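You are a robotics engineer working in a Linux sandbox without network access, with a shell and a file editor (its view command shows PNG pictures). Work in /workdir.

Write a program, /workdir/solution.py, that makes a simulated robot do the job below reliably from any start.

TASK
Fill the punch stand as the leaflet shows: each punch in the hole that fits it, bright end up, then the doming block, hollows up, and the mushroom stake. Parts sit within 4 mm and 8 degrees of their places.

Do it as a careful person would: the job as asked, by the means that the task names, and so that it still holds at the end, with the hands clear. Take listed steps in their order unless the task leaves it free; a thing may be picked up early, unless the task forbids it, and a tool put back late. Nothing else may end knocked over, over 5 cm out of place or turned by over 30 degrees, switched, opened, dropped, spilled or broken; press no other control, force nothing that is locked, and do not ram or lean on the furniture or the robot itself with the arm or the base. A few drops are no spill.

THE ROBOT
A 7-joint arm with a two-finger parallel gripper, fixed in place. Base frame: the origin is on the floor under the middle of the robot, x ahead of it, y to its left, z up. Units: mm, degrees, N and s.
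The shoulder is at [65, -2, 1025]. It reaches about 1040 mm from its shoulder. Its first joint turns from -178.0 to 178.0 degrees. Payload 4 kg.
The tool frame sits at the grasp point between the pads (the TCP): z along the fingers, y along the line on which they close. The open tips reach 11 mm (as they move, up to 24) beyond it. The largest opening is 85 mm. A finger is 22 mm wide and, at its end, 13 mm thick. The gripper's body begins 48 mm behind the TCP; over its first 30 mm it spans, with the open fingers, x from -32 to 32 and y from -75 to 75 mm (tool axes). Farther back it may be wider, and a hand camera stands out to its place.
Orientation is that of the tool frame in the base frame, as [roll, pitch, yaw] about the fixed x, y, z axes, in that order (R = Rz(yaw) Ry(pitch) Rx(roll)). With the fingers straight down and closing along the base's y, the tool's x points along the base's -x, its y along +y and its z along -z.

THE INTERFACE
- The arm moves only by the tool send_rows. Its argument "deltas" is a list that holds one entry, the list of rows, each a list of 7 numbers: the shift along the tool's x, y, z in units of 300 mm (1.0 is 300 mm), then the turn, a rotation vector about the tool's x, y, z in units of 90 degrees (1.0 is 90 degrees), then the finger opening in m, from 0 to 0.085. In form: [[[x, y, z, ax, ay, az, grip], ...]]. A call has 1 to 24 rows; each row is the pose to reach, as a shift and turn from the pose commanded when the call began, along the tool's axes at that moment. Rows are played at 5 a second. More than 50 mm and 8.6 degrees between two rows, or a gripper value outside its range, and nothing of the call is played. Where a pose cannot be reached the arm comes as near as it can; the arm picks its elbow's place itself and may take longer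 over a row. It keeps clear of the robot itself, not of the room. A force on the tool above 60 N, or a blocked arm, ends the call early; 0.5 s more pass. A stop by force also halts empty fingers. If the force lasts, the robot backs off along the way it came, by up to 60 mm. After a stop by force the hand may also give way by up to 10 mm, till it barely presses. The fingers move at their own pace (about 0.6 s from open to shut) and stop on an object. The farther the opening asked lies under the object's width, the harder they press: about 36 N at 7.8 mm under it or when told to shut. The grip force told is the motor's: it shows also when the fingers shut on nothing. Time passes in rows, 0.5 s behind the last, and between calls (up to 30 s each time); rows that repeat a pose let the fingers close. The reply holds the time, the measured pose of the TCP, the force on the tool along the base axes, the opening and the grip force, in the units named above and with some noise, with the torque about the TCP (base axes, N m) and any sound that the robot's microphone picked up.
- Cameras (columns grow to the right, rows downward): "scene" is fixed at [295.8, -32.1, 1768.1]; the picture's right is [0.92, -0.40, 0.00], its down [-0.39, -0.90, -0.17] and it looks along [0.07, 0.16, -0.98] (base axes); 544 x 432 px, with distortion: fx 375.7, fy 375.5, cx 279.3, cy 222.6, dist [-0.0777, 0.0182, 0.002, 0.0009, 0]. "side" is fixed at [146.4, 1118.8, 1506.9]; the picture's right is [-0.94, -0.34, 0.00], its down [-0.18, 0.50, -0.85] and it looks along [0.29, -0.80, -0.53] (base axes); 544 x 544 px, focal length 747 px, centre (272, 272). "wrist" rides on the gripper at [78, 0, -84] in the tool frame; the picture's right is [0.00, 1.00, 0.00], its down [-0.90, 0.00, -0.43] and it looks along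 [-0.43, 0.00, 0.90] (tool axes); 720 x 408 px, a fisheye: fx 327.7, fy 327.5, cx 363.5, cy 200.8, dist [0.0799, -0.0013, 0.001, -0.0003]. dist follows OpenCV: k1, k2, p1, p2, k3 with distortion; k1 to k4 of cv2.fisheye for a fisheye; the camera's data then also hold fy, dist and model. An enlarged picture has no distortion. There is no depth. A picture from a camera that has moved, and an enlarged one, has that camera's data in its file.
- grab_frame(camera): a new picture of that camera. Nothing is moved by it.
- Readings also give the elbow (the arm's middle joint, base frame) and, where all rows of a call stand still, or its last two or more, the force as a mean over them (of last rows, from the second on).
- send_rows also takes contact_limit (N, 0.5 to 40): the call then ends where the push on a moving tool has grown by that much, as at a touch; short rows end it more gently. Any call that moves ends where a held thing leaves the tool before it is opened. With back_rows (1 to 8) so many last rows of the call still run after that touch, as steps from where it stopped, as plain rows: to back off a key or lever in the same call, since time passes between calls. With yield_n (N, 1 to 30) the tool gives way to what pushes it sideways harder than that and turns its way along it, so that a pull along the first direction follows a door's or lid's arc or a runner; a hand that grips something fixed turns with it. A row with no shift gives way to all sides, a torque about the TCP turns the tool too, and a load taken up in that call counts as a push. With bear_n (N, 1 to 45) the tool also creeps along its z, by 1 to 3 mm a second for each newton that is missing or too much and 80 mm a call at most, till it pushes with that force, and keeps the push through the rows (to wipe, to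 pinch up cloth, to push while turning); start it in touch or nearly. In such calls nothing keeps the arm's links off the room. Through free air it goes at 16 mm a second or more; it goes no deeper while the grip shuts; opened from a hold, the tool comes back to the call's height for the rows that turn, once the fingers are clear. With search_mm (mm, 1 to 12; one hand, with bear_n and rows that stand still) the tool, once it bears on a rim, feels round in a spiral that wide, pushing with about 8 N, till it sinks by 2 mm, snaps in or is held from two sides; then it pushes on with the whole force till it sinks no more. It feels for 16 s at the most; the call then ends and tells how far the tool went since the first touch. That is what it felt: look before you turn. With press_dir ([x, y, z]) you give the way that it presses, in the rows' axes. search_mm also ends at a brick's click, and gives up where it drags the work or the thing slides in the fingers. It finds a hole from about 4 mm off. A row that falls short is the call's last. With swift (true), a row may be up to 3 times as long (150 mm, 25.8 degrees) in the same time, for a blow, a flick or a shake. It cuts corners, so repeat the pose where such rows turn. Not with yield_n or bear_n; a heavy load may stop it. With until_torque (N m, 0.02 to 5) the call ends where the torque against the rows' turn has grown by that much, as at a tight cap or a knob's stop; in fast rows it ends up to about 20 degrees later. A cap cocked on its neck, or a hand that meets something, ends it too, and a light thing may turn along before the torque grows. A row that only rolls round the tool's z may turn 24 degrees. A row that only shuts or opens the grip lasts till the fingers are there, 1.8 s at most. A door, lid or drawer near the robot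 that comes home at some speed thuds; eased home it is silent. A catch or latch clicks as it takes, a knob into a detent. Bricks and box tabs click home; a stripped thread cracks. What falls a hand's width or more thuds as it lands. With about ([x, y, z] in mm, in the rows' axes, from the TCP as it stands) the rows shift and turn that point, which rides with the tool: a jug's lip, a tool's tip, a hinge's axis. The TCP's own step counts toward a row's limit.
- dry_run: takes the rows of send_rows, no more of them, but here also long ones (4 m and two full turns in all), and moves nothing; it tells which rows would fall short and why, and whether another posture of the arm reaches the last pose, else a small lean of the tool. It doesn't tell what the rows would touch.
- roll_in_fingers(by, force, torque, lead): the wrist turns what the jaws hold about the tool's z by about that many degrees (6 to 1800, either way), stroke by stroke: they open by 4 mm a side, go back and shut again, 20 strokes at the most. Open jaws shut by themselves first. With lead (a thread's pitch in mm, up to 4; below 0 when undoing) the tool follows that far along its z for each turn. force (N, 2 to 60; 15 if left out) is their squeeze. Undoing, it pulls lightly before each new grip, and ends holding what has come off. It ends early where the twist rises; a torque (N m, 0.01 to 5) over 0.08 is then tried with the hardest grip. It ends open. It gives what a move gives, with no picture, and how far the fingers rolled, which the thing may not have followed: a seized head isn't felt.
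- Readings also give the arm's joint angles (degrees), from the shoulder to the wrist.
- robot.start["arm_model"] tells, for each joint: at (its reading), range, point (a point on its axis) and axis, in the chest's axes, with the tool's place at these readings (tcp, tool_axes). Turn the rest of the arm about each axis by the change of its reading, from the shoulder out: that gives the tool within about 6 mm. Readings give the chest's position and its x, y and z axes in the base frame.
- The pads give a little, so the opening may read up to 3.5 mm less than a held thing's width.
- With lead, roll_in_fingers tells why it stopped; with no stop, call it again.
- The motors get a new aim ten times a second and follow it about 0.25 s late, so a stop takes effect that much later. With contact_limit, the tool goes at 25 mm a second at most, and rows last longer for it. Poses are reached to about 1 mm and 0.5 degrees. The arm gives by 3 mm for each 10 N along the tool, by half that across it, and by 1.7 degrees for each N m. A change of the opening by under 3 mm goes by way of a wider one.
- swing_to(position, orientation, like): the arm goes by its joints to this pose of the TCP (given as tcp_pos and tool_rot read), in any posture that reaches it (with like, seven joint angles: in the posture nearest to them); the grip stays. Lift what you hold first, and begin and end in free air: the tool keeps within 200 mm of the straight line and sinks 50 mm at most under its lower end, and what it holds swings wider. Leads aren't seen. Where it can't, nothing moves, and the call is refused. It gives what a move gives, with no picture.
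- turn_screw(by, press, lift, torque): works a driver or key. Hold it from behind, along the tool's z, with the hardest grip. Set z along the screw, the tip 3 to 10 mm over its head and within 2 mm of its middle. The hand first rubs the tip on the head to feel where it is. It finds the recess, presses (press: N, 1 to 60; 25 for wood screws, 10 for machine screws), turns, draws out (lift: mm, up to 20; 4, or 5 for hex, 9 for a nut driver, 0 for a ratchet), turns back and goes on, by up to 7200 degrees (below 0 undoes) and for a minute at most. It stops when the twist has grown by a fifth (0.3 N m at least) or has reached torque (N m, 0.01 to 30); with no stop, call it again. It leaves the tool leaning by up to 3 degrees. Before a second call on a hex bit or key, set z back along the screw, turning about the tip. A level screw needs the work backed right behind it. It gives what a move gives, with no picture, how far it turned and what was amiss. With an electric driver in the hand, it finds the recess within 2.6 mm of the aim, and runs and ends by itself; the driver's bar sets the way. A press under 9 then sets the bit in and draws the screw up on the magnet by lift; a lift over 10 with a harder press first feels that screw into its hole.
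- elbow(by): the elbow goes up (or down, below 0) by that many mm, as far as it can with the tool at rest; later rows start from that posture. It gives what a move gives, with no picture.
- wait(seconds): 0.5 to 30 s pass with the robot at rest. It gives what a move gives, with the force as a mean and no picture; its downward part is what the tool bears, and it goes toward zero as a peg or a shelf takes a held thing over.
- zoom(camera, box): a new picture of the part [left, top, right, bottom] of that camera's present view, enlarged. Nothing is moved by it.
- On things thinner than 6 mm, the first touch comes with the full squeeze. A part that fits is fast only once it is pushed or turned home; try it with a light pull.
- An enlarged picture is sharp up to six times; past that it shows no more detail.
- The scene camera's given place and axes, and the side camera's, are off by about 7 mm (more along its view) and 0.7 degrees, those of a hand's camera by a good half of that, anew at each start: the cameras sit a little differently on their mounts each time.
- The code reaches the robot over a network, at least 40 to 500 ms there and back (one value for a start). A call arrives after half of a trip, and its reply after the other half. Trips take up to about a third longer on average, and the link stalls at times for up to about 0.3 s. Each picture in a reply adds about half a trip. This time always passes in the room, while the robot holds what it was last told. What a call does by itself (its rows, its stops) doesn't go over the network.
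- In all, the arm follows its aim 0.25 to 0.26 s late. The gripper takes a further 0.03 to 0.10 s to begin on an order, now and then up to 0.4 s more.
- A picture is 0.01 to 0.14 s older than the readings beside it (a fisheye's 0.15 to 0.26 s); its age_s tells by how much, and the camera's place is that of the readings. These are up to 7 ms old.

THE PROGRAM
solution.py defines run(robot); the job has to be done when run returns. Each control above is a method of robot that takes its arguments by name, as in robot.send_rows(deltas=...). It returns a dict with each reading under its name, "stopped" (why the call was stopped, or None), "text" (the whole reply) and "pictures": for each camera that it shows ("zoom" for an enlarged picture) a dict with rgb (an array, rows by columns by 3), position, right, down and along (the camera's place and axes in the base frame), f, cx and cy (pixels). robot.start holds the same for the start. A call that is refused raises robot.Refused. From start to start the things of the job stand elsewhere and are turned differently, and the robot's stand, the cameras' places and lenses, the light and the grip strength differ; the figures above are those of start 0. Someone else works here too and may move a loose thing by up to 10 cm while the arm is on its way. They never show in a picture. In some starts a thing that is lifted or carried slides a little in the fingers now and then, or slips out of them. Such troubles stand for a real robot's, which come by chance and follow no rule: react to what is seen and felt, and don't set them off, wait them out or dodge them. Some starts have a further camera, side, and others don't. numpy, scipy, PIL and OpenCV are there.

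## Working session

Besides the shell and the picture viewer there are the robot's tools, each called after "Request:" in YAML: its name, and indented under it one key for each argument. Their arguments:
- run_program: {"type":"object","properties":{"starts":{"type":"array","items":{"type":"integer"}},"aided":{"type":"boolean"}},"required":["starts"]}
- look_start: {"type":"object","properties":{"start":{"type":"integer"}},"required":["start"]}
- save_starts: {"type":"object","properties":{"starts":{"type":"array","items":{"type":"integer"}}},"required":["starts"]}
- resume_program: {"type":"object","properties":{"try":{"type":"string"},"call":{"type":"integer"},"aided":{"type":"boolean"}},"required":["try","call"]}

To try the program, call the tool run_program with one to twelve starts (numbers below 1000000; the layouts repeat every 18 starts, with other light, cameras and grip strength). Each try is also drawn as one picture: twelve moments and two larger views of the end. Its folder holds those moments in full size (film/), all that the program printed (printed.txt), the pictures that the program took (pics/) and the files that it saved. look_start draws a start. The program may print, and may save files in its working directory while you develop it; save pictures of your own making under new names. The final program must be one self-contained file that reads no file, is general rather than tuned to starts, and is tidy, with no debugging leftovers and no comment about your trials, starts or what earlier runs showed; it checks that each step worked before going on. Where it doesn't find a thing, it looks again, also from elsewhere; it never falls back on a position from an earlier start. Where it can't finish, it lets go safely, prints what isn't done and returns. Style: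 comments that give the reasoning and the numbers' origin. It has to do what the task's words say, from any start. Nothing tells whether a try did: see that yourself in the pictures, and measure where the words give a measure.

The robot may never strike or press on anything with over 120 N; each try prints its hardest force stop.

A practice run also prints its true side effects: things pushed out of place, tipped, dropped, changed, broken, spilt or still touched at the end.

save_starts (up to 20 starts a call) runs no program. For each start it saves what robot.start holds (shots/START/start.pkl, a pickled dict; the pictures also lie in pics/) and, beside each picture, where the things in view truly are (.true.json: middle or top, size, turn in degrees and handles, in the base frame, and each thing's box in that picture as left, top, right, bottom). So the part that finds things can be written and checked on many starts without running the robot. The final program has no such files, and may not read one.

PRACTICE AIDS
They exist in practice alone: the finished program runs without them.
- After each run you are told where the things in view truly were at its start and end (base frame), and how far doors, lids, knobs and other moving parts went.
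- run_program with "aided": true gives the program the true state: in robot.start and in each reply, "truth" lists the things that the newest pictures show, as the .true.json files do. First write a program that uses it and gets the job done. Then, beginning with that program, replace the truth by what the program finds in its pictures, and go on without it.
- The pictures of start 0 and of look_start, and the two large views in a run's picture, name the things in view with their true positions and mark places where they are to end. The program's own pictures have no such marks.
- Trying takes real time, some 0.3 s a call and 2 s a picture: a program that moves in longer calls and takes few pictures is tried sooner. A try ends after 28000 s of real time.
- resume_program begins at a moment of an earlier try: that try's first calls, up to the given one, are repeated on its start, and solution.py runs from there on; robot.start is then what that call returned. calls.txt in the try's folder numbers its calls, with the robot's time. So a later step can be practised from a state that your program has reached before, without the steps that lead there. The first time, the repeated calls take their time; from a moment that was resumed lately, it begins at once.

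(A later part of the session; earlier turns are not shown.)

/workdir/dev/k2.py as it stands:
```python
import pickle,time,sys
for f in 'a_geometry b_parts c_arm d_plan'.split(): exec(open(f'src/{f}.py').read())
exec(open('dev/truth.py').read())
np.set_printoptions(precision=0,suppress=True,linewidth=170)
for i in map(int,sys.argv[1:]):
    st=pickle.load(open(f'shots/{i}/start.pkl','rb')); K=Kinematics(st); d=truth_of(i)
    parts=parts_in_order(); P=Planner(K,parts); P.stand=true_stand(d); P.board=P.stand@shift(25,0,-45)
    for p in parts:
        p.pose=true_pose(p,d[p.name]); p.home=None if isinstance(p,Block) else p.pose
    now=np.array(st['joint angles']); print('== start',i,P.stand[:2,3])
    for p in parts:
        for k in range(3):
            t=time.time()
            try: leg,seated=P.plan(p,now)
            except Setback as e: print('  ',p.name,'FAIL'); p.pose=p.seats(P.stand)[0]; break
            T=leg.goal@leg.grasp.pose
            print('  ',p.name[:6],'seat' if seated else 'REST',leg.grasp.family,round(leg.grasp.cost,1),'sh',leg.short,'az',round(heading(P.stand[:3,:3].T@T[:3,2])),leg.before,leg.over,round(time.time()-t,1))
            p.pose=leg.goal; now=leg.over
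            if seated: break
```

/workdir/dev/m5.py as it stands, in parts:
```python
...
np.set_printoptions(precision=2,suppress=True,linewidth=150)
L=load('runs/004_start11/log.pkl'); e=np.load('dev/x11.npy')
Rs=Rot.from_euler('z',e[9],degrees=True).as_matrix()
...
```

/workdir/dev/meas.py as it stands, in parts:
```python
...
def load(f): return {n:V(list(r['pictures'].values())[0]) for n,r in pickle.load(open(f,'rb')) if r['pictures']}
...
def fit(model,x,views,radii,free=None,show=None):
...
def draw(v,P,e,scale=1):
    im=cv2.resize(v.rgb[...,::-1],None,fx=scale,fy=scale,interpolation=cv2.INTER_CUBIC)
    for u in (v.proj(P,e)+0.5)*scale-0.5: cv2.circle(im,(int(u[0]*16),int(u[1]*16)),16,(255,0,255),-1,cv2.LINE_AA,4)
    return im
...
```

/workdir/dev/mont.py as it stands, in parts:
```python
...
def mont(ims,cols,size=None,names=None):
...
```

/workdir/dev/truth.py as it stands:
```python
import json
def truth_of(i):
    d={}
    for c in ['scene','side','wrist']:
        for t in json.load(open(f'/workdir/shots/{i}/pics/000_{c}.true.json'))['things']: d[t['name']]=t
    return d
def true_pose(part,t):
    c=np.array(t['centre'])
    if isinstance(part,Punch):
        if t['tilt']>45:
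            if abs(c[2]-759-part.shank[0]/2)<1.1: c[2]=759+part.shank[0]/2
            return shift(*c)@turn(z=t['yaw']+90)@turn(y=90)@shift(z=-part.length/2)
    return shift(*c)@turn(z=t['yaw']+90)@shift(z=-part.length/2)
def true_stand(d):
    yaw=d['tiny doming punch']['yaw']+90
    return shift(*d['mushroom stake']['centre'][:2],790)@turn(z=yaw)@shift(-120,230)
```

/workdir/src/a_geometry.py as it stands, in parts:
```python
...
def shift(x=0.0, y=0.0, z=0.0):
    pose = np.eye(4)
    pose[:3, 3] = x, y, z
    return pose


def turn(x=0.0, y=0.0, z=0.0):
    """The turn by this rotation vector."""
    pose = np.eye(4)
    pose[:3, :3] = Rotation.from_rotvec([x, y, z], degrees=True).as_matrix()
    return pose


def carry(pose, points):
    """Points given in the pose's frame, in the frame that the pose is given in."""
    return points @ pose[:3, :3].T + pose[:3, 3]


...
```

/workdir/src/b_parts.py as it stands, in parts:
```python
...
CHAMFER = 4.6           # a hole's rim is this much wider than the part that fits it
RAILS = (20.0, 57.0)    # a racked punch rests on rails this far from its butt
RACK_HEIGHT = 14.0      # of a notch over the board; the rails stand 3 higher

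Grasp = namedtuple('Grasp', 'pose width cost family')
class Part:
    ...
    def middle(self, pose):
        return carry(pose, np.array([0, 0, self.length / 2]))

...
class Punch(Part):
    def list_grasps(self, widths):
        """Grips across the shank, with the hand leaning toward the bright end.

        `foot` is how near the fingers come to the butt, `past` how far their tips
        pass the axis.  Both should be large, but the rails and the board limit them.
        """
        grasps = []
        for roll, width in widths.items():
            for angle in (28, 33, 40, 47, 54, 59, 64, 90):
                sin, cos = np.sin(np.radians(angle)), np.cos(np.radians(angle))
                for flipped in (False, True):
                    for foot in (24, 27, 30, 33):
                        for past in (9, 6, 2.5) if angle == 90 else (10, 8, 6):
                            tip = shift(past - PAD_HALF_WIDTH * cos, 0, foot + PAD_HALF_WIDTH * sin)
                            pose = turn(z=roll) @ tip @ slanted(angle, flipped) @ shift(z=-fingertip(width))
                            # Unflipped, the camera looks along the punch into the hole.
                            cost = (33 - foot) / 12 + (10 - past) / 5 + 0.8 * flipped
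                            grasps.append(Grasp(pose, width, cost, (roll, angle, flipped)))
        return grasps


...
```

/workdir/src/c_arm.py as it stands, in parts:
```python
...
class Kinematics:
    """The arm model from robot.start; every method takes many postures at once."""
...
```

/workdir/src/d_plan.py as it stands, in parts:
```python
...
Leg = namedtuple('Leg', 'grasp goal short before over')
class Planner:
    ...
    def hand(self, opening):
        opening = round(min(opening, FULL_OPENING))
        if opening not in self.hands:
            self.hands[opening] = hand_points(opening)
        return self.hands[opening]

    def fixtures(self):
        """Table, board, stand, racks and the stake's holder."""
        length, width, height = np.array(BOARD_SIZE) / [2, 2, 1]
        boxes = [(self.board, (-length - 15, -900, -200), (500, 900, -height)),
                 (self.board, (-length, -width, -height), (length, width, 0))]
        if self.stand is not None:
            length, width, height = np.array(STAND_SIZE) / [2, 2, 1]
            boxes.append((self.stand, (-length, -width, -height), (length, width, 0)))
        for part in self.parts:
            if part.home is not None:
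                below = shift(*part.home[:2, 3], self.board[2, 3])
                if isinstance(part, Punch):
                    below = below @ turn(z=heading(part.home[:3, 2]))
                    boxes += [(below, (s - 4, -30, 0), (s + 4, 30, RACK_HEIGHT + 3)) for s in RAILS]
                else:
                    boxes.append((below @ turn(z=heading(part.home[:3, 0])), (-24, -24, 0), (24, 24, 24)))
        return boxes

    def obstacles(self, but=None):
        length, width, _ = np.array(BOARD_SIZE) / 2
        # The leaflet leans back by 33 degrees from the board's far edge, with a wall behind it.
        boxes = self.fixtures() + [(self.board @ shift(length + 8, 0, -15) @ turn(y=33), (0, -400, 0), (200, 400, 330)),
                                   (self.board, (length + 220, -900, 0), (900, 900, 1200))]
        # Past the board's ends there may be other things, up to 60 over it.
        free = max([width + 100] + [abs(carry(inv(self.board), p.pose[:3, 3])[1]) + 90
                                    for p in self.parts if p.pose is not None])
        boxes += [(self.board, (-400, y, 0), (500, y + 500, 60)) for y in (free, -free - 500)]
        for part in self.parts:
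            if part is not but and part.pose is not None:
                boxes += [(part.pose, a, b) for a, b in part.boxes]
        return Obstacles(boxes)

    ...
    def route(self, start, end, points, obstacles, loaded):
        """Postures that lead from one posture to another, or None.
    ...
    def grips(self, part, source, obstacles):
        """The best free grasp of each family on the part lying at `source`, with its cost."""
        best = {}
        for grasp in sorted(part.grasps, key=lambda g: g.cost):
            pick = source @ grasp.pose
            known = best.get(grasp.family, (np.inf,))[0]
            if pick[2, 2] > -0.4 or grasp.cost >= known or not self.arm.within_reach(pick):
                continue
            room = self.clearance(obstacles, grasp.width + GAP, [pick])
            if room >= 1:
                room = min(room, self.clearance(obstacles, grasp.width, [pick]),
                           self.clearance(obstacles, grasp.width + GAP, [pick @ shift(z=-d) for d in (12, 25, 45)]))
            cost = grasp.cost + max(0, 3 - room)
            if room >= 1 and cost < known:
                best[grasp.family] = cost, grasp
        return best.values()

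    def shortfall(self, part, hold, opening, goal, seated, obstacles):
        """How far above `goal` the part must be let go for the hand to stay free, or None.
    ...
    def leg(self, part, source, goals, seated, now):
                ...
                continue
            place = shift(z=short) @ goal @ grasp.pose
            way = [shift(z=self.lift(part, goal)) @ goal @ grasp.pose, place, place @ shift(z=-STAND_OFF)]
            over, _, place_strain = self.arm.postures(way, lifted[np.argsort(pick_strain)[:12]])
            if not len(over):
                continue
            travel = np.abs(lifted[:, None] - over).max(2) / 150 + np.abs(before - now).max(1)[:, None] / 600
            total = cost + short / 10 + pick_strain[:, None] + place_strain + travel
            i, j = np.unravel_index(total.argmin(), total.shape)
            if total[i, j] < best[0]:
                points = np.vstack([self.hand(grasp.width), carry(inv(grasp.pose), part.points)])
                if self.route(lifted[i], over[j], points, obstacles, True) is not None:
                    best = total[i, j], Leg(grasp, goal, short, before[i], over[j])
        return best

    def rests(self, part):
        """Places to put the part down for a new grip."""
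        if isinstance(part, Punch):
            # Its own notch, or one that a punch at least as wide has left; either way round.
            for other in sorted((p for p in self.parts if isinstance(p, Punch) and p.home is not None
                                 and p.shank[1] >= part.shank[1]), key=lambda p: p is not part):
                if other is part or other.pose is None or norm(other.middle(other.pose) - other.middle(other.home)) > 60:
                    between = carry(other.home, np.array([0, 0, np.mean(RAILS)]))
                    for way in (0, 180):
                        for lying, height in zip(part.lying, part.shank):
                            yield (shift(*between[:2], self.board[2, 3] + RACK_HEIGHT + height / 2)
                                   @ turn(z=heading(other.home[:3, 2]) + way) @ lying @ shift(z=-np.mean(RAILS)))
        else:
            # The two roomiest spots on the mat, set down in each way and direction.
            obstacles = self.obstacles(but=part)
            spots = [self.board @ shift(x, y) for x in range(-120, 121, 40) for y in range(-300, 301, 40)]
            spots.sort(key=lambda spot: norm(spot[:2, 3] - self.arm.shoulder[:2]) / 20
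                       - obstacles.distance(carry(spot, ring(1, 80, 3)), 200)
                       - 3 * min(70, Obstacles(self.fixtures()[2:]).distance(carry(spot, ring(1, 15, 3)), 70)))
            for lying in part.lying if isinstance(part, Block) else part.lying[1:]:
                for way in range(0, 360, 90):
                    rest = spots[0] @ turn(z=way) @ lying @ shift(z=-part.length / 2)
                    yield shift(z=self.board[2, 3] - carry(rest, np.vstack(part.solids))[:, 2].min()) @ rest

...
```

View /workdir/v/a.png

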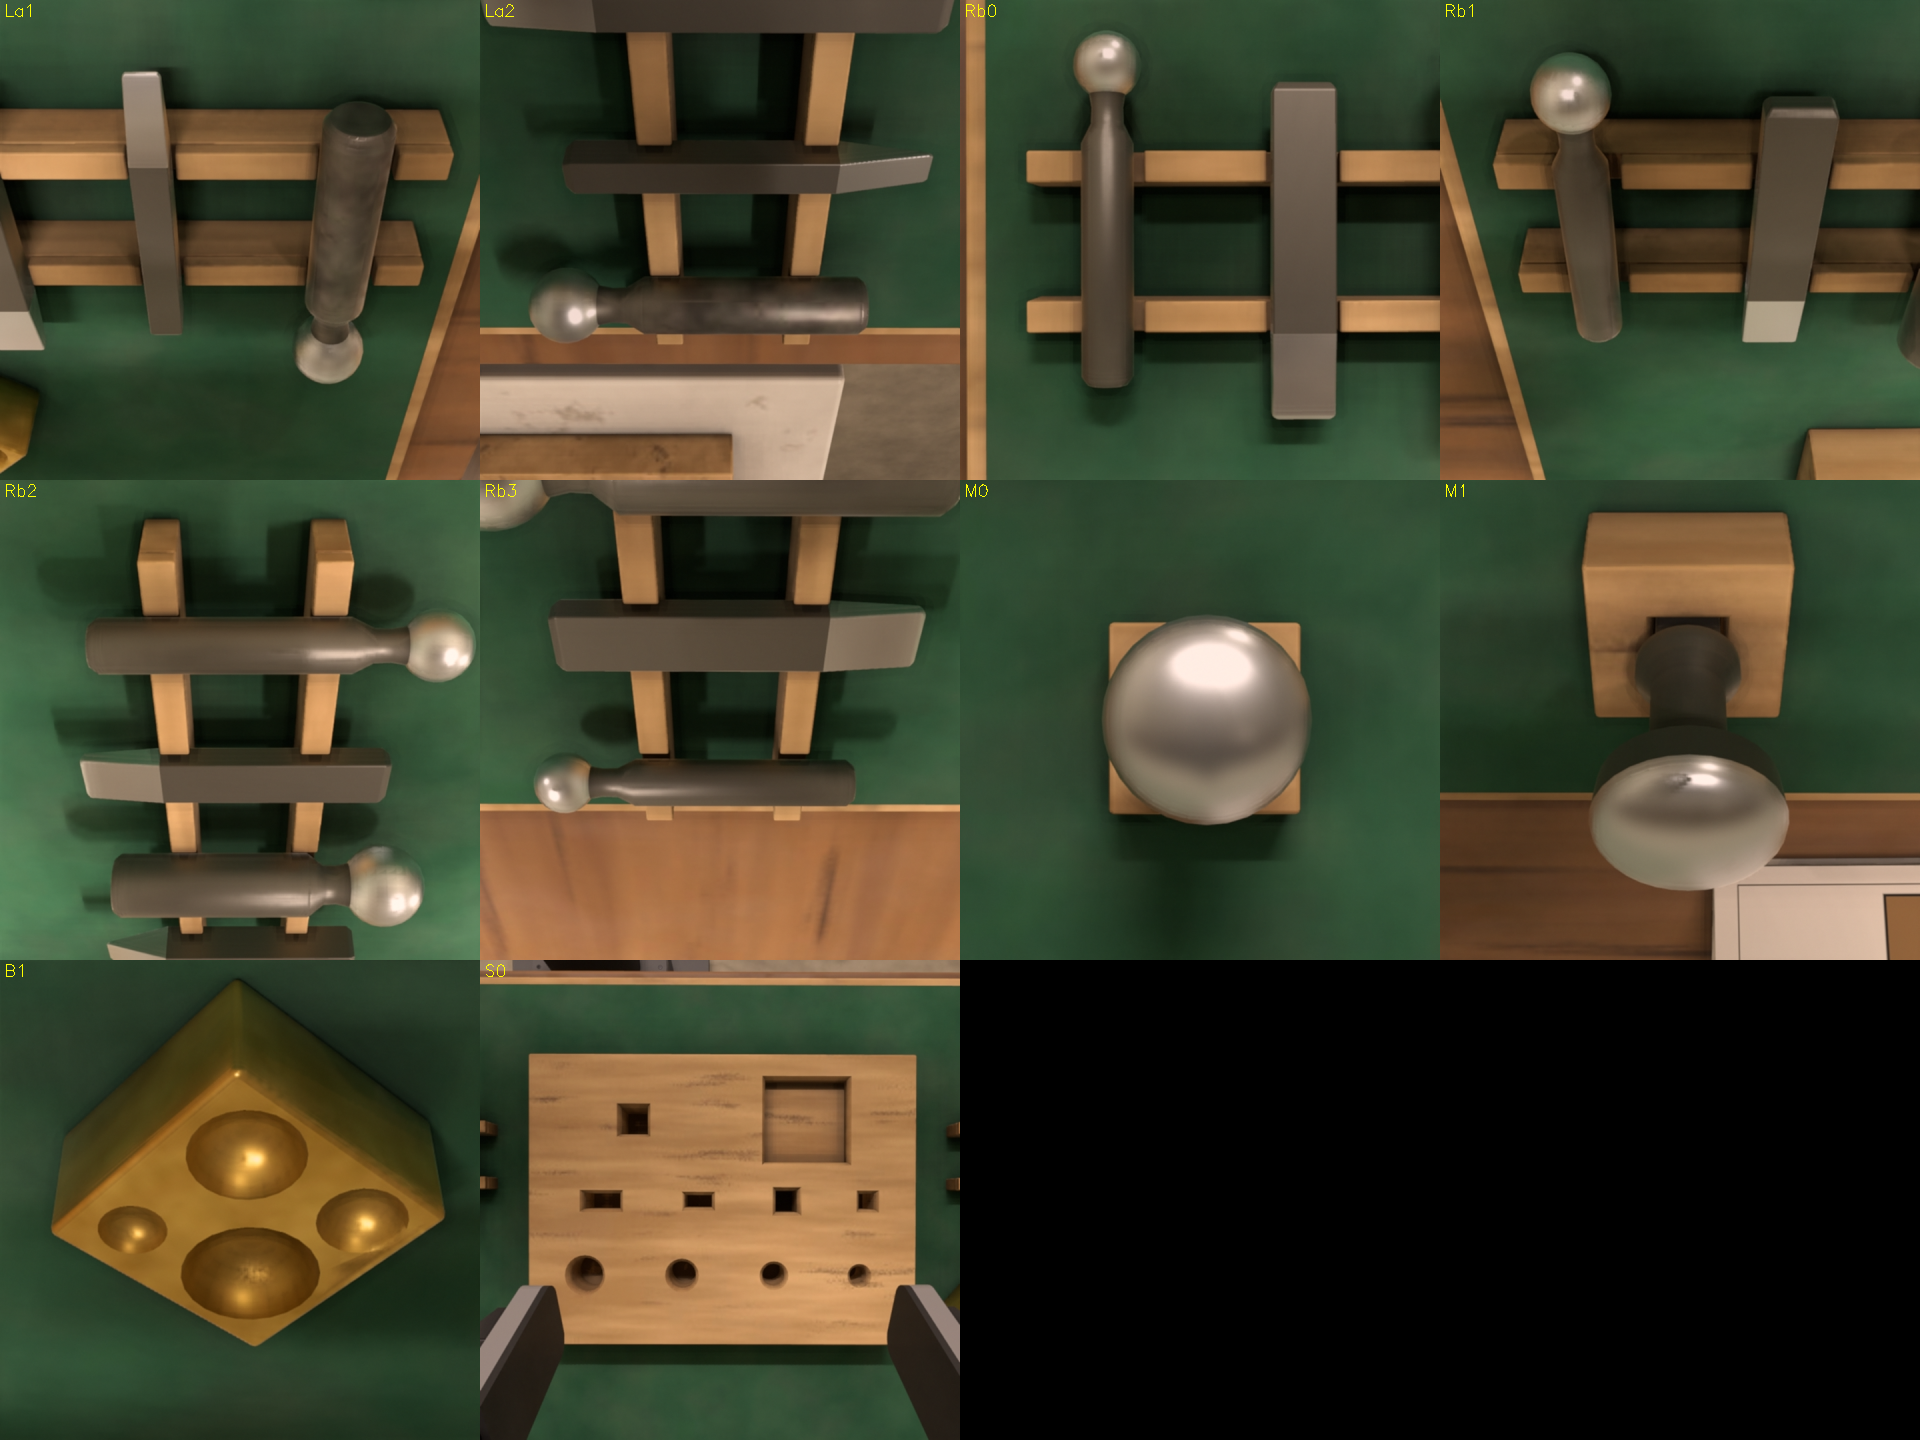

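View /workdir/v/b.png

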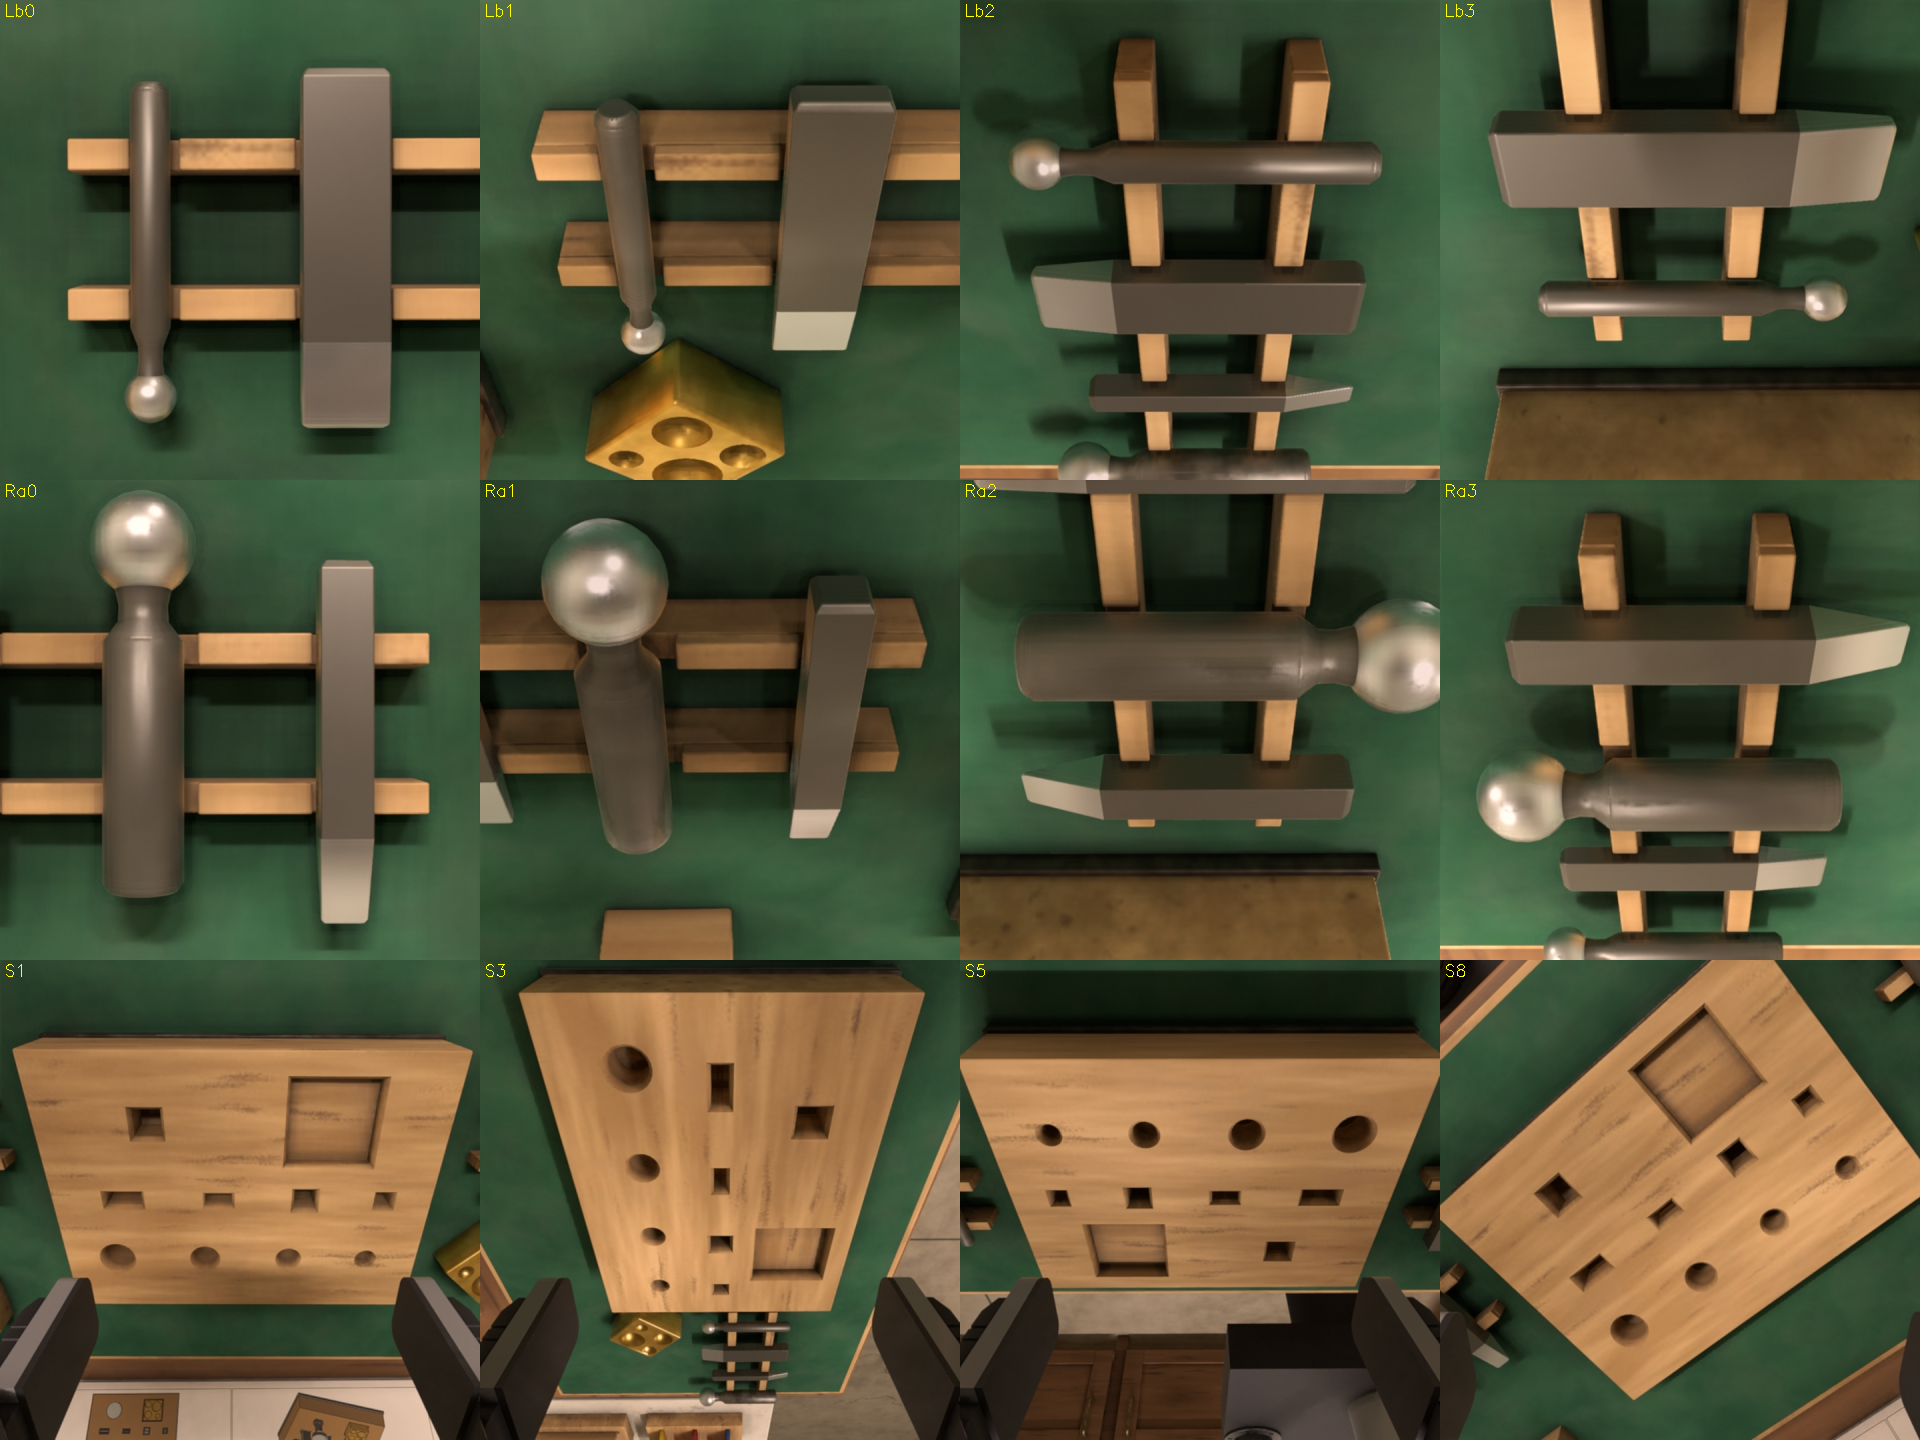

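```bash
cd /workdir; cat > dev/m6.py <<'E'
import sys; sys.path.insert(0,'dev')
from meas import *; from mont import mont
np.set_printoptions(precision=2,suppress=True,linewidth=150)
L=load('runs/004_start11/log.pkl'); e=np.load('dev/x11.npy'); print(e[:12])
Rs=Rot.from_euler('z',e[9],degrees=True).as_matrix()
def line(a,b,n):
    P=np.linspace(a,b,n); T=np.tile((np.array(b,float)-a)/np.linalg.norm(np.subtract(b,a)),(n,1)); return P,T
ims=[]
for s,c in ((1,'L'),(-1,'R')):
  def model(x,v):
    u,d,w,z,v0,v1=x[6:12]; ps=[]
    for k in (-1,1):
            for j in (-1,1):
                for a,b in ((v0+1,v0+10),(197,214),(248,268),(292,312),(339,v1-1)): ps.append(line([u+k*d+j*w/2,s*a,z],[u+k*d+j*w/2,s*b,z],5))
            for vv in (v0,v1): ps.append(line([u+k*d-3,s*vv,z],[u+k*d+3,s*vv,z],4))
    return np.vstack([p[0] for p in ps])@Rs.T+e[6:9],np.vstack([p[1] for p in ps])@Rs.T
  vs=[L[n] for n in L if n[0] in c]
  x=fit(model,np.r_[e[:6],-30,18.5,8,-27,161,349],vs,[10,6,4,3],free=range(6,12)); print(x[6:])
  ims+=[draw(v,model(x,v)[0],x) for v in vs[:6]]
cv2.imwrite('v/a.png',mont(ims,4,450))
E
python3 dev/m6.py; python3 dev/m5.py | tail -2
```

```text
[ -1.79  -1.21   3.7    0.32  -0.24   0.09 476.85 252.2  789.56   0.2  180.33 240.43]
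median [0.78, 1.75, 0.11, 0.44, 0.54, 0.36]
[-29.22  19.14   7.89 -27.08 160.86 349.22]
median [1.1, 0.67, 0.22, 0.74, 0.57, 0.25, 2.47, 0.29]
[-30.93  19.13   7.89 -27.11 160.62 349.13]
median [0.14, 0.73, 0.05, 0.54, 0.07, 0.72, 0.04, 0.56, 1.19, 0.16, 0.25, nan, nan, 0.61, nan, nan, nan, nan, 0.51, 0.13, 0.14, nan, 1.4, nan, 1.25, 1.47, 0.22]
[ 24.65  -0.04 357.73 728.1  -44.75]
numpy/_core/fromnumeric.py:3860: RuntimeWarning: Mean of empty slice.
  return _methods._mean(a, axis=axis, dtype=dtype,
numpy/_core/_methods.py:144: RuntimeWarning: invalid value encountered in scalar divide
  ret = ret.dtype.type(ret / rcount)
```

```bash
cd /workdir; python3 - <<'E'
import re
b=open('src/b_parts.py').read()
b=b.replace("""RAILS = (20.0, 57.0)    # a racked punch rests on rails this far from its butt
RACK_HEIGHT = 14.0      # of a notch over the board; the rails stand 3 higher
""","""# The board's frame: middle of its top, x away from the robot.  Built onto it are two racks, each of
# two notched rails, and the stake's holder.  These are boxes, given by their low and high corners.
RACKS = np.array([[-54.2, 255.0], [-55.9, -255.0]])
RAILS = [((x + dx - 4, y - 94, 0), (x + dx + 4, y + 94, 17.6)) for x, y in RACKS for dx in (-19.1, 19.1)]
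HOLDER = (72, -253, 0), (118, -207, 24)
NOTCH_HEIGHT = 14.0
OVERHANG = 39.0         # a racked punch's butt is about this far from the rack's middle
""")
b=b.replace("(28, 33, 40, 47, 54, 59, 64, 90)","(24, 26, 28, 31, 35, 40, 45, 50, 55, 60, 64, 90)")
open('src/b_parts.py','w').write(b)
d=open('src/d_plan.py').read()
i=d.index("        for part in self.parts:\n            if part.home is not None:"); j=d.index("    def obstacles(self")
d=d[:i]+"        return boxes + [(self.board, a, b) for a, b in RAILS + [HOLDER]]\n\n"+d[j:]
d=d.replace("(-length - 15, -900, -200), (500, 900, -height)","(-length - 120, -900, -200), (500, 900, -height)")
i=d.index("            i, j = np.unravel_index"); j=d.index("        return best\n\n    def rests")
d=d[:i]+"""            points = np.vstack([self.hand(grasp.width), carry(inv(grasp.pose), part.points)])
            for i, j in zip(*np.unravel_index(np.argsort(total, None)[:24:4], total.shape)):
                if total[i, j] < best[0] and self.route(lifted[i], over[j], points, obstacles, True) is not None:
                    best = total[i, j], Leg(grasp, goal, short, before[i], over[j])
"""+d[j:]
i=d.index("                    between = carry(other.home"); j=d.index("        else:\n            # The two roomiest")
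d=d[:i]+"""                    y = carry(inv(self.board), other.middle(other.home))[1]
                    for way in (0, 180):
                        for lying, height in zip(part.lying, part.shank):
                            yield (self.board @ shift(RACKS[int(y < 0), 0], y, NOTCH_HEIGHT + height / 2)
                                   @ turn(z=way) @ lying @ shift(z=-OVERHANG))
"""+d[j:]
open('src/d_plan.py','w').write(d)
E
(python3 dev/k2.py 0 8 3 > /tmp/k_a.txt 2>&1 &) ; python3 dev/k2.py 4 14 13 > /tmp/k_b.txt 2>&1; sleep 20; cat /tmp/k_a.txt /tmp/k_b.txt
```

```text
== start 0 [477. 102.]
   tiny d seat (0, 60, False) 0.8 sh 10.0 az -60 [ 19.  61. -18.  55.   1.  91. -32.] [  61.   57.   14.   87.   46.   72. -140.] 2.4
   small  seat (0, 64, False) 0.8 sh 10.0 az 120 [-37.  26.  13. 130. 101. -25. 121.] [-26.  72. -34.  64. -19.  89. 129.] 2.1
   medium seat (0, 64, False) 0.8 sh 10.0 az 60 [ 36.  69.  -6.  31. -10. 100. -39.] [-43.  52. -19. 122.  98. -50. -10.] 1.1
   big do seat (0, 64, False) 0.2 sh 4.0 az 100 [-23.  21.  11. 141.  77. -18. 133.] [-38.  64. -20.  75. -32.  85. 138.] 0.6
   narrow seat (0, 24, True) 2.1 sh 6.0 az 0 [ 85.  59.   1. 117. -86. -65.   4.] [  21.   26.  -17.  124. -117.  -24.  -93.] 1.8
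   wide l REST (0, 60, False) 0.5 sh 0.0 az 0 [ 0. 52. 16. 74. -6. 84. 15.] [62. 44.  0. 99. 52. 34. 74.] 9.7
   wide l seat (0, 24, True) 1.9 sh 4.0 az 0 [ 85.  60.  -1. 108. -91. -66.  13.] [   4.   25.  -29.  128. -108.  -24.  -95.] 1.9
   slim p REST (0, 90, False) 0.7 sh 0.0 az 180 [ -9.  32.  23. 108. -18.  43.  42.] [ 38.  51. -19.  75.  18.  56. 120.] 5.2
   slim p seat (0, 24, True) 2.4 sh 8.0 az 0 [ 88.  60.   5. 108. -92. -61.  13.] [-23.  32. -54. 131. -94. -34. -99.] 1.2
   broad  REST (0, 90, False) 0.5 sh 0.0 az 180 [ 56.  41.  25.  91. -20.  53. -24.] [  24.   46.  -28.   91. -153.  -50.  -62.] 3.6
   broad  seat (0, 26, True) 2.1 sh 6.0 az 0 [ 76.  58.  -9. 126. -80. -72.  -2.] [-29.  26. -45. 135. -84. -22. -99.] 1.4
   doming seat (0, 0, False) 0.0 sh 4.0 az 0 [ 36.  72.  17.  20. -16.  88. -23.] [ 32.  30.  14. 113. -11.  38. -12.] 0.4
   mushro seat (0, 0, False) 0.0 sh 0.0 az 0 [-10.  40.   7.  77.  -5.  63.  17.] [ 12.  20.   6. 115.  -3.  45.  -4.] 0.9
== start 8 [627. 102.]
   tiny d REST (0, 90, False) 0.7 sh 0.0 az 90 [ 18.  53. -22.  65.  19.  65. -40.] [ 28.  51.  18.  80. 137. -54.  10.] 3.5
   tiny d seat (0, 60, False) 1.3 sh 6.0 az 60 [  4.  40. -31. 118. 125.  18.  31.] [-13.  52.  -8. 101.  88. -48. -32.] 1.0
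   small  seat (0, 64, False) 0.8 sh 10.0 az 40 [-23.  36.  12. 108. 122. -24.  83.] [-21.  53. -18. 117.  52. -46.  -0.] 5.0
   medium REST (0, 90, False) 0.7 sh 0.0 az 90 [ 34.  65. -18.  36.  16.  80. -44.] [ 32.  57.   4.  63. 153. -53. -15.] 4.8
   medium seat (0, 50, False) 1.6 sh 10.0 az 60 [ 44.  44.  -6. 109. 123.  25.   9.] [-21.  49.  -7.  94. 113. -48. -50.] 2.0
   big do seat (0, 55, False) 0.0 sh 0.0 az 80 [-21.  32.   2. 127.  51. -18. 149.] [-31.  63. -16.  66. -42.  73. 122.] 2.4
   narrow seat (0, 55, False) 0.5 sh 6.0 az 0 [60. 45. 16. 96. 43. 22. 91.] [ 27.  43.  -9. 125. -42. -48.  16.] 1.1
   wide l seat (0, 64, False) 0.5 sh 6.0 az 0 [ -4.  72.  14.  26.  -9. 108.  10.] [  -2.   60.  -41.  132.  148.   84. -150.] 0.3
   slim p REST (0, 90, False) 0.7 sh 0.0 az 180 [-34.  49. -29.  77.  25.  60.   0.] [ -2.  51.  31.  79. 152. -58.  39.] 1.9
   slim p seat (0, 45, False) 0.8 sh 10.0 az 0 [-16.  41.  24. 132.  51. -49. 155.] [ -8.  40. -32. 125. -45. -38.  41.] 1.2
   broad  REST (0, 90, False) 0.5 sh 0.0 az 180 [ 41.  55.  23.  59. -20.  69. -21.] [  20.   60.  -28.   60. -154.  -66.  -47.] 1.1
   broad  seat (0, 40, False) 0.8 sh 8.0 az 0 [ 50.  47.  -5. 113. 109.  44.  26.] [ 21.  34.  23. 124.  29. -19. -37.] 0.9
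   doming REST (270, 45, False) 1.7 sh 0.0 az 0 [  29.   55.  -15.   86.  100.   29. -113.] [  35.   54.   -6.   92.  100.   30. -128.] 1.0
   doming seat (0, 0, False) 0.0 sh 4.0 az 0 [27. 70. -2. 24.  2. 85. 63.] [ 25.  44.  15.  84. -13.  54.  -7.] 0.4
   mushro seat (180, 0, True) 0.0 sh 0.0 az 180 [-9. 66.  8. 23. -7. 91. 12.] [10. 37.  8. 85. -5. 59. -1.] 2.1
== start 3 [477.  52.]
   tiny d seat (0, 55, False) 0.8 sh 10.0 az -60 [ 14.  63. -18.  54.   1.  96. -27.] [  56.   51.   13.   97.   48.   64. -141.] 3.2
   small  seat (0, 60, False) 0.8 sh 10.0 az 100 [-46.  30.  12. 127.  99. -31. 130.] [-32.  60. -19.  84. -36.  75. 138.] 6.6
   medium seat (0, 64, False) 0.8 sh 10.0 az 60 [ 34.  63.   1.  45. -15.  94. -32.] [-54.  55. -26. 117. 112. -47. -20.] 2.1
   big do seat (0, 64, False) 0.2 sh 4.0 az 100 [-32.  23.  11. 136.  92. -21. 125.] [-42.  67. -20.  68. -28.  91. 137.] 1.2
   narrow seat (0, 35, True) 1.6 sh 10.0 az 0 [ 78.  49.   1. 127. -80. -54.   5.] [  -8.   38.  -56.  137.  -72.  -52. -132.] 0.7
   wide l REST (0, 64, False) 0.5 sh 0.0 az 0 [-5. 50. 15. 77. -4. 79. 20.] [-41.  34.  11. 122. -76.  26. -61.] 5.3
   wide l seat (0, 24, True) 1.9 sh 4.0 az 0 [-90.  61.  -7. 136.  77. -62.  19.] [-27.  36. -63. 130.  85.  41.  82.] 1.1
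   slim planisher FAIL
   broad  REST (0, 55, False) 0.5 sh 0.0 az 0 [ 19.  66. -18.  47.  -0.  99. -31.] [ 56.  37.   2. 126.  99.  27.  31.] 3.5
   broad  seat (0, 24, True) 2.4 sh 8.0 az 0 [ 60.  66. -28. 134. -75. -95.  -9.] [-51.  37. -65. 133.  89.  33.  98.] 1.2
   doming seat (0, 0, True) 0.0 sh 4.0 az 0 [ 62.  34.  20. 105. -16.  43.  42.] [  4.  29. -16. 116.  13.  37. 152.] 0.3
   mushro seat (90, 0, False) 0.0 sh 0.0 az 90 [-16.  42.   4.  73.  -3.  65. 111.] [ -4.  20.  -5. 115.   2.  45.  89.] 1.3
== start 4 [377. 302.]
   tiny d seat (0, 60, False) 0.8 sh 10.0 az -40 [ 43.  66.  -6.  42. -15.  93. -45.] [  82.   61.   14.   75.   42.   79. -135.] 2.1
   small  REST (0, 90, False) 0.7 sh 0.0 az 90 [ -47.   30.  -56.  131. -139.  -39.  -39.] [-28.  29.  -3. 130. -30.  34.  53.] 5.8
   small  seat (0, 50, False) 1.6 sh 10.0 az 0 [-14.  53.   0.  84.  -6.  87.  24.] [ 82.  39.  14. 126. -88. -38.  21.] 4.4
   medium REST (0, 90, False) 0.7 sh 0.0 az 90 [  59.   67.  -28.   34. -154.  -82.  106.] [ 70.  53.  18.  73. -37.  43. 144.] 5.6
   medium seat (0, 50, False) 1.6 sh 10.0 az 100 [90. 50.  8. 90. 64. 37. 34.] [ -2.  42.  -7. 114. 117. -53. -31.] 3.0
   big do REST (0, 90, False) 0.5 sh 0.0 az -90 [ 37.  20.  30. 131. 162. -33.   7.] [ 19.  31. -17. 125.  38.  44. -67.] 2.1
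   big do seat (0, 50, True) 2.4 sh 10.0 az 100 [ 12.  54. -11.  81.   9.  90. 147.] [-12.  43. -10. 113. 126. -55. 149.] 1.5
   narrow seat (0, 60, False) 0.9 sh 6.0 az 0 [92. 53. 22. 74. 15. 50. 92.] [ 87.  47.   2. 117. -95. -58.  18.] 1.8
   wide l seat (0, 60, False) 0.5 sh 6.0 az 0 [ 19.  43.   9.  96. -12.  72.  -5.] [ 88.  46.   5. 127. -90. -56.   9.] 1.2
   slim p seat (0, 60, False) 0.9 sh 6.0 az 0 [ 13.  42.  16.  99. -10.  71.   8.] [ 81.  45.  -3. 137. -83. -62.  -2.] 1.2
   broad  REST (0, 90, False) 0.5 sh 0.0 az 180 [  49.   54.  -29.   66. -155.  -66.  103.] [ 75.  55.  28.  69. -25.  62. 135.] 2.7
   broad  seat (0, 26, True) 2.1 sh 6.0 az 0 [  92.   64.   -6.   86. -105.  -75.   31.] [  35.   22.  -24.  134. -106.  -31. -123.] 1.2
   doming REST (270, 45, True) 1.7 sh 0.0 az 0 [ 40.  52.   2.  90. -96.  25. -59.] [  80.   56.   11.   86. -121.  -41. -122.] 1.3
   doming seat (180, 0, True) 0.0 sh 4.0 az 180 [52. 57. -3. 54.  3. 69. 35.] [ 65.  34.  18. 105. -15.  43. -39.] 0.4
   mushro seat (270, 0, False) 0.0 sh 0.0 az -90 [   8.   28.   -1.  100.    1.   52. -100.] [  40.   20.   -3.  115.    1.   45. -134.] 0.8
== start 14 [ 551. -195.]
   tiny d REST (0, 90, False) 0.7 sh 0.0 az 90 [-14.  52. -19.  67.  17.  64. -51.] [ -3.  47.  17.  87. 136. -45.   1.] 5.6
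   tiny d seat (0, 60, False) 1.3 sh 6.0 az 80 [-15.  38. -23. 118. 115.  24.  21.] [-55.  54. -18.  99. 105. -46. -36.] 1.5
   small  seat (0, 64, False) 0.8 sh 10.0 az 100 [-55.  26.  17. 131.  86. -17. 114.] [-60.  65. -19.  75. -48.  70. 132.] 1.4
   medium REST (0, 90, False) 0.7 sh 0.0 az 90 [  -1.   70.  -28.   27. -154.  -86.  124.] [ -1.  56.   3.  64. -23.  48. 151.] 5.4
   medium seat (0, 50, False) 1.6 sh 10.0 az 80 [ 19.  47.   0. 100.  94.  27.  23.] [-57.  48.  -5.  97. 118. -54. -45.] 2.9
   big do seat (0, 64, False) 0.2 sh 4.0 az 100 [-79.  29. -38. 134. 106.  17.  80.] [-57.  64.   7.  70. 121. -93. -38.] 1.1
   narrow seat (0, 60, False) 0.9 sh 6.0 az 0 [24. 48. 12. 82. 28. 38. 98.] [ 11.  46.  -0. 124. -62. -55.  10.] 1.3
   wide l seat (0, 60, False) 0.5 sh 6.0 az 0 [-37.  60.  15.  56. -11.  96.   5.] [  3.  45.  -5. 131. -54. -60.   6.] 0.8
   slim p REST (0, 60, False) 0.9 sh 0.0 az 0 [-45.  61.  15.  55.  -7.  95.  13.] [ 10.  58. -14.  68.  51.  52.  87.] 5.4
   slim p seat (0, 35, False) 1.1 sh 10.0 az 0 [44. 61. 25. 84. 57. 39. 55.] [-21.  31. -12. 123. -80. -25.  53.] 1.5
   broad  REST (0, 90, False) 0.5 sh 0.0 az 180 [ -12.   58.  -29.   57. -154.  -70.  122.] [  9.  58.  23.  61. -21.  66. 148.] 1.5
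   broad  seat (0, 35, False) 0.8 sh 8.0 az 0 [ 32.  53.   7. 103.  87.  46.  30.] [-25.  28.  -6. 128. -61. -19.  40.] 1.2
   doming seat (180, 0, True) 0.0 sh 4.0 az 180 [-33.  57.  -3.  55.   2.  69. -18.] [-16.  40.  -3.  91.   3.  49. -33.] 0.4
   mushro seat (180, 0, True) 0.0 sh 0.0 az 180 [-49.  47.  -4.  63.   3.  70.   0.] [-29.  30.  -5.  97.   3.  53. -22.] 0.7
== start 13 [427. 202.]
   tiny d seat (0, 55, False) 0.8 sh 10.0 az -40 [ 29.  67. -18.  44.  -5.  97. -39.] [  73.   52.   12.   95.   50.   63. -139.] 2.5
   small  REST (0, 90, False) 0.7 sh 0.0 az -90 [   1.   26.   30.  121.  -21.   38. -137.] [-19.  32. -21. 126.  57.  38. -50.] 4.5
   small  seat (0, 64, False) 1.3 sh 6.0 az -20 [-11.  46. -16.  93.  29.  75. -24.] [ 76.  50.  11. 123. -94. -56.   9.] 2.8
   medium REST (0, 90, False) 0.7 sh 0.0 az 90 [ 50.  55. -16.  59.  14.  68. -65.] [ 61.  47.  18.  86. 137. -40. -19.] 6.5
   medium seat (0, 50, False) 1.6 sh 10.0 az 100 [ 83.  43.   8. 109.  89.  30.  12.] [-11.  46.  -2. 103. 129. -64. -34.] 2.7
   big do REST (0, 90, False) 0.5 sh 0.0 az -90 [ 25.  26.  40. 124. 153. -39.  34.] [  3.  31. -13. 124.  44.  40. -53.] 1.6
   big do seat (0, 55, True) 2.4 sh 10.0 az 80 [  1.  53. -13.  80.  19.  88. 153.] [-42.  49. -28. 116. 129. -44. 146.] 1.7
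   narrow seat (0, 40, False) 0.8 sh 10.0 az 0 [83. 51. -2. 99. 73. 55. 37.] [ 52.  32. -13. 128. -88. -42.  34.] 1.6
   wide l seat (0, 45, True) 1.3 sh 6.0 az 0 [-15.  66. -37.  67.  21. 100. 158.] [ 44.  34. -23. 137. 105.  53.  19.] 1.0
   slim p REST (0, 90, False) 0.7 sh 0.0 az 180 [  6.  25.  26. 123. -18.  35.  32.] [ 50.  57. -15.  61.  14.  64. 114.] 4.0
   slim p seat (0, 24, True) 2.4 sh 8.0 az 0 [  89.   65.   -4.   87. -100.  -72.   29.] [  24.   23.  -19.  131. -109.  -24. -107.] 1.0
   broad  REST (0, 90, False) 0.5 sh 0.0 az 180 [ 67.  46.  28.  82. -23.  58. -35.] [  32.   53.  -38.   82. -144.  -58.  -78.] 2.8
   broad  seat (0, 24, True) 2.4 sh 8.0 az 0 [ 90.  60.  -1. 107. -96. -68.  13.] [ -17.   33.  -63.  136.  -92.  -43. -113.] 0.9
   doming seat (0, 0, False) 0.0 sh 4.0 az 0 [ 59.  74.  21.  18. -20.  89.  42.] [ 51.  31.  17. 112. -13.  39. -26.] 0.3
   mushro seat (90, 0, True) 0.0 sh 0.0 az 90 [ -6.  33.  -4.  91.   3.  56. -89.] [  21.   18.   -4.  118.    2.   44. -117.] 0.7
```

Request:
save_starts:
  starts: [18,21,32,39,1011,5004]

```text
shots/18: start.pkl, pics/000_scene.true.json, pics/000_wrist.true.json, pics/000_side.true.json
shots/21: start.pkl, pics/000_scene.true.json, pics/000_wrist.true.json, pics/000_side.true.json
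shots/32: start.pkl, pics/000_scene.true.json, pics/000_wrist.true.json, pics/000_side.true.json
shots/39: start.pkl, pics/000_scene.true.json, pics/000_wrist.true.json, pics/000_side.true.json
shots/1011: start.pkl, pics/000_scene.true.json, pics/000_wrist.true.json, pics/000_side.true.json
shots/5004: start.pkl, pics/000_scene.true.json, pics/000_wrist.true.json, pics/000_side.true.json
```

```bash
cd /workdir; python3 - <<'E'
import pickle,numpy as np,json,os
for f in 'a_geometry b_parts c_arm d_plan'.split(): exec(open(f'src/{f}.py').read())
exec(open('dev/truth.py').read())
np.set_printoptions(precision=1,suppress=True,linewidth=170)
for i in sorted(map(int,os.listdir('shots')),key=lambda i:(i%18,i)):
    st=pickle.load(open(f'shots/{i}/start.pkl','rb')); K=Kinematics(st)
    d={}
    for c in st['pictures']:
        for t in json.load(open(f'/workdir/shots/{i}/pics/000_{c}.true.json'))['things']: d[t['name']]=t
    print(i,K.shoulder,st['tcp_pos'],list(st['pictures']),d.get('doming block',{}).get('centre'),d.get('doming block',{}).get('yaw'),d.get('mushroom stake',{}).get('centre'),np.array(st['pictures']['scene']['position']))
print(K.low,K.high)
E
```

```text
0 [  65.2   -1.9 1024.8] [191.1, 387.1, 1053.9] ['scene', 'wrist', 'side'] [653.0, 399.0, 758.0] -82.0 [597.0, -128.0, 791.0] [ 295.8  -32.1 1768.1]
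18 [  60.    -5.4 1024.8] [430.1, -162.6, 1106.7] ['scene', 'wrist', 'side'] [653.0, 399.0, 758.0] -82.0 [597.0, -128.0, 791.0] [ 292.6  250.  1766.2]
5004 [  62.1   -4.9 1024.8] [445.2, 255.2, 1088.4] ['scene', 'wrist', 'side'] [653.0, 399.0, 758.0] -82.0 [597.0, -128.0, 791.0] [ 225.8  -74.7 1744.1]
1 [  61.2   -5.3 1024.8] [454.1, -72.4, 1048.8] ['scene', 'wrist', 'side'] [408.0, 412.0, 758.0] 79.0 [647.0, -28.0, 791.0] [ 342.3  495.7 1718.4]
2 [  64.6   -2.5 1025. ] [245.3, 371.0, 1023.9] ['scene', 'wrist', 'side'] [728.0, 360.0, 758.0] -42.0 [697.0, -78.0, 791.0] [ 351.3  -14.5 1749.9]
3 [  65.    -1.9 1024.7] [189.1, 325.4, 1093.4] ['scene', 'wrist', 'side'] [348.0, 334.0, 758.0] 166.0 [597.0, -178.0, 791.0] [ 275.9  -85.6 1772.1]
21 [  63.9   -3.8 1024.7] [307.9, 309.5, 1000.3] ['scene', 'wrist', 'side'] [348.0, 334.0, 758.0] 166.0 [597.0, -178.0, 791.0] [ 262.4    8.6 1780.7]
39 [  60.    -5.5 1024.8] [510.3, -187.1, 999.8] ['scene', 'wrist', 'side'] [348.0, 334.0, 758.0] 166.0 [597.0, -178.0, 791.0] [ 320.4  321.5 1749.9]
1011 [  64.4   -2.8 1024.9] [298.6, 349.7, 1078.3] ['scene', 'wrist', 'side'] [348.0, 334.0, 758.0] 166.0 [597.0, -178.0, 791.0] [ 147.2  -92.1 1733.2]
4 [  62.2   -4.8 1024.8] [409.8, 268.0, 1017.4] ['scene', 'wrist', 'side'] [555.0, 588.0, 758.0] 72.0 [497.0, 72.0, 791.0] [ 614.3  291.3 2129.4]
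5 [  56.6   -4.2 1025. ] [430.5, 82.8, 1107.8] ['scene', 'wrist', 'side'] [707.0, 159.0, 758.0] -156.0 [647.0, -128.0, 791.0] [ 739.3  249.  1742.7]
6 [  55.8   -3.4 1024.8] [426.8, 32.4, 1098.1] ['scene', 'wrist', 'side'] [630.0, 545.0, 758.0] -85.0 [647.0, -28.0, 791.0] [ 363.   527.4 1712.8]
7 [  61.3   -5.4 1024.9] [480.8, 253.4, 1011.8] ['scene', 'wrist', 'side'] [724.0, 421.0, 758.0] -38.0 [697.0, -128.0, 791.0] [ 633.5   99.9 1782.9]
8 [  57.5   -4.8 1025.1] [447.4, 106.7, 1108.0] ['scene', 'wrist', 'side'] [758.0, 372.0, 758.0] 9.0 [747.0, -128.0, 791.0] [ 406.6 -184.  1731.2]
9 [  63.9   -3.7 1024.6] [341.5, 307.9, 1061.2] ['scene', 'wrist', 'side'] [598.0, 318.0, 758.0] 83.0 [597.0, -178.0, 791.0] [ 181.   -30.7 1756.7]
10 [  64.6    2.9 1024.7] [426.9, 8.0, 1092.4] ['scene', 'wrist', 'side'] [502.0, 615.0, 758.0] 158.0 [795.0, 261.0, 791.0] [ 468.    99.3 1748.3]
11 [  65.3   -1.5 1024.9] [196.2, 451.8, 1037.3] ['scene', 'wrist', 'side'] [551.0, 444.0, 758.0] 138.0 [597.0, 22.0, 791.0] [ 138.   280.3 1731.2]
12 [  58.8   -5.2 1024.5] [485.1, 141.2, 1055.1] ['scene', 'wrist', 'side'] [658.0, 341.0, 758.0] -20.0 [697.0, -128.0, 791.0] [ 388.8  153.  1772.2]
13 [  64.5    3.  1024.8] [459.2, -24.5, 1101.9] ['scene', 'wrist', 'side'] [459.0, 599.0, 743.0] 5.0 [547.0, -28.0, 791.0] [ 278.2  307.8 1784.8]
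14 [  59.4   -5.3 1024.8] [485.8, -243.4, 1020.0] ['scene', 'wrist', 'side'] [609.0, -337.0, 758.0] -138.0 [473.0, -442.0, 791.0] [ 548.8 -378.7 1785.3]
32 [  55.1   -2.4 1024.9] [228.7, -364.6, 1048.9] ['scene', 'wrist', 'side'] [609.0, -337.0, 758.0] -138.0 [473.0, -442.0, 791.0] [ 568.9  147.8 1745.7]
15 [  61.9   -5.1 1024.8] [543.2, -16.7, 1012.0] ['scene', 'wrist', 'side'] [537.0, 273.0, 758.0] 3.0 [597.0, -128.0, 791.0] [  51.    77.1 2069. ]
16 [  60.8   -5.3 1024.9] [523.3, -146.9, 1006.8] ['scene', 'wrist', 'side'] [720.0, 343.0, 758.0] -94.0 [647.0, -178.0, 791.0] [ 302.   312.1 1739.4]
17 [  56.6   -4.  1024.7] [407.2, 108.3, 1075.8] ['scene', 'wrist', 'side'] [472.0, 450.0, 743.0] -1.0 [597.0, -178.0, 791.0] [ 649.4    5.  1765.8]
[-175. -126. -175.    2. -175. -117. -175.] [175. 126. 175. 145. 175. 117. 175.]
```

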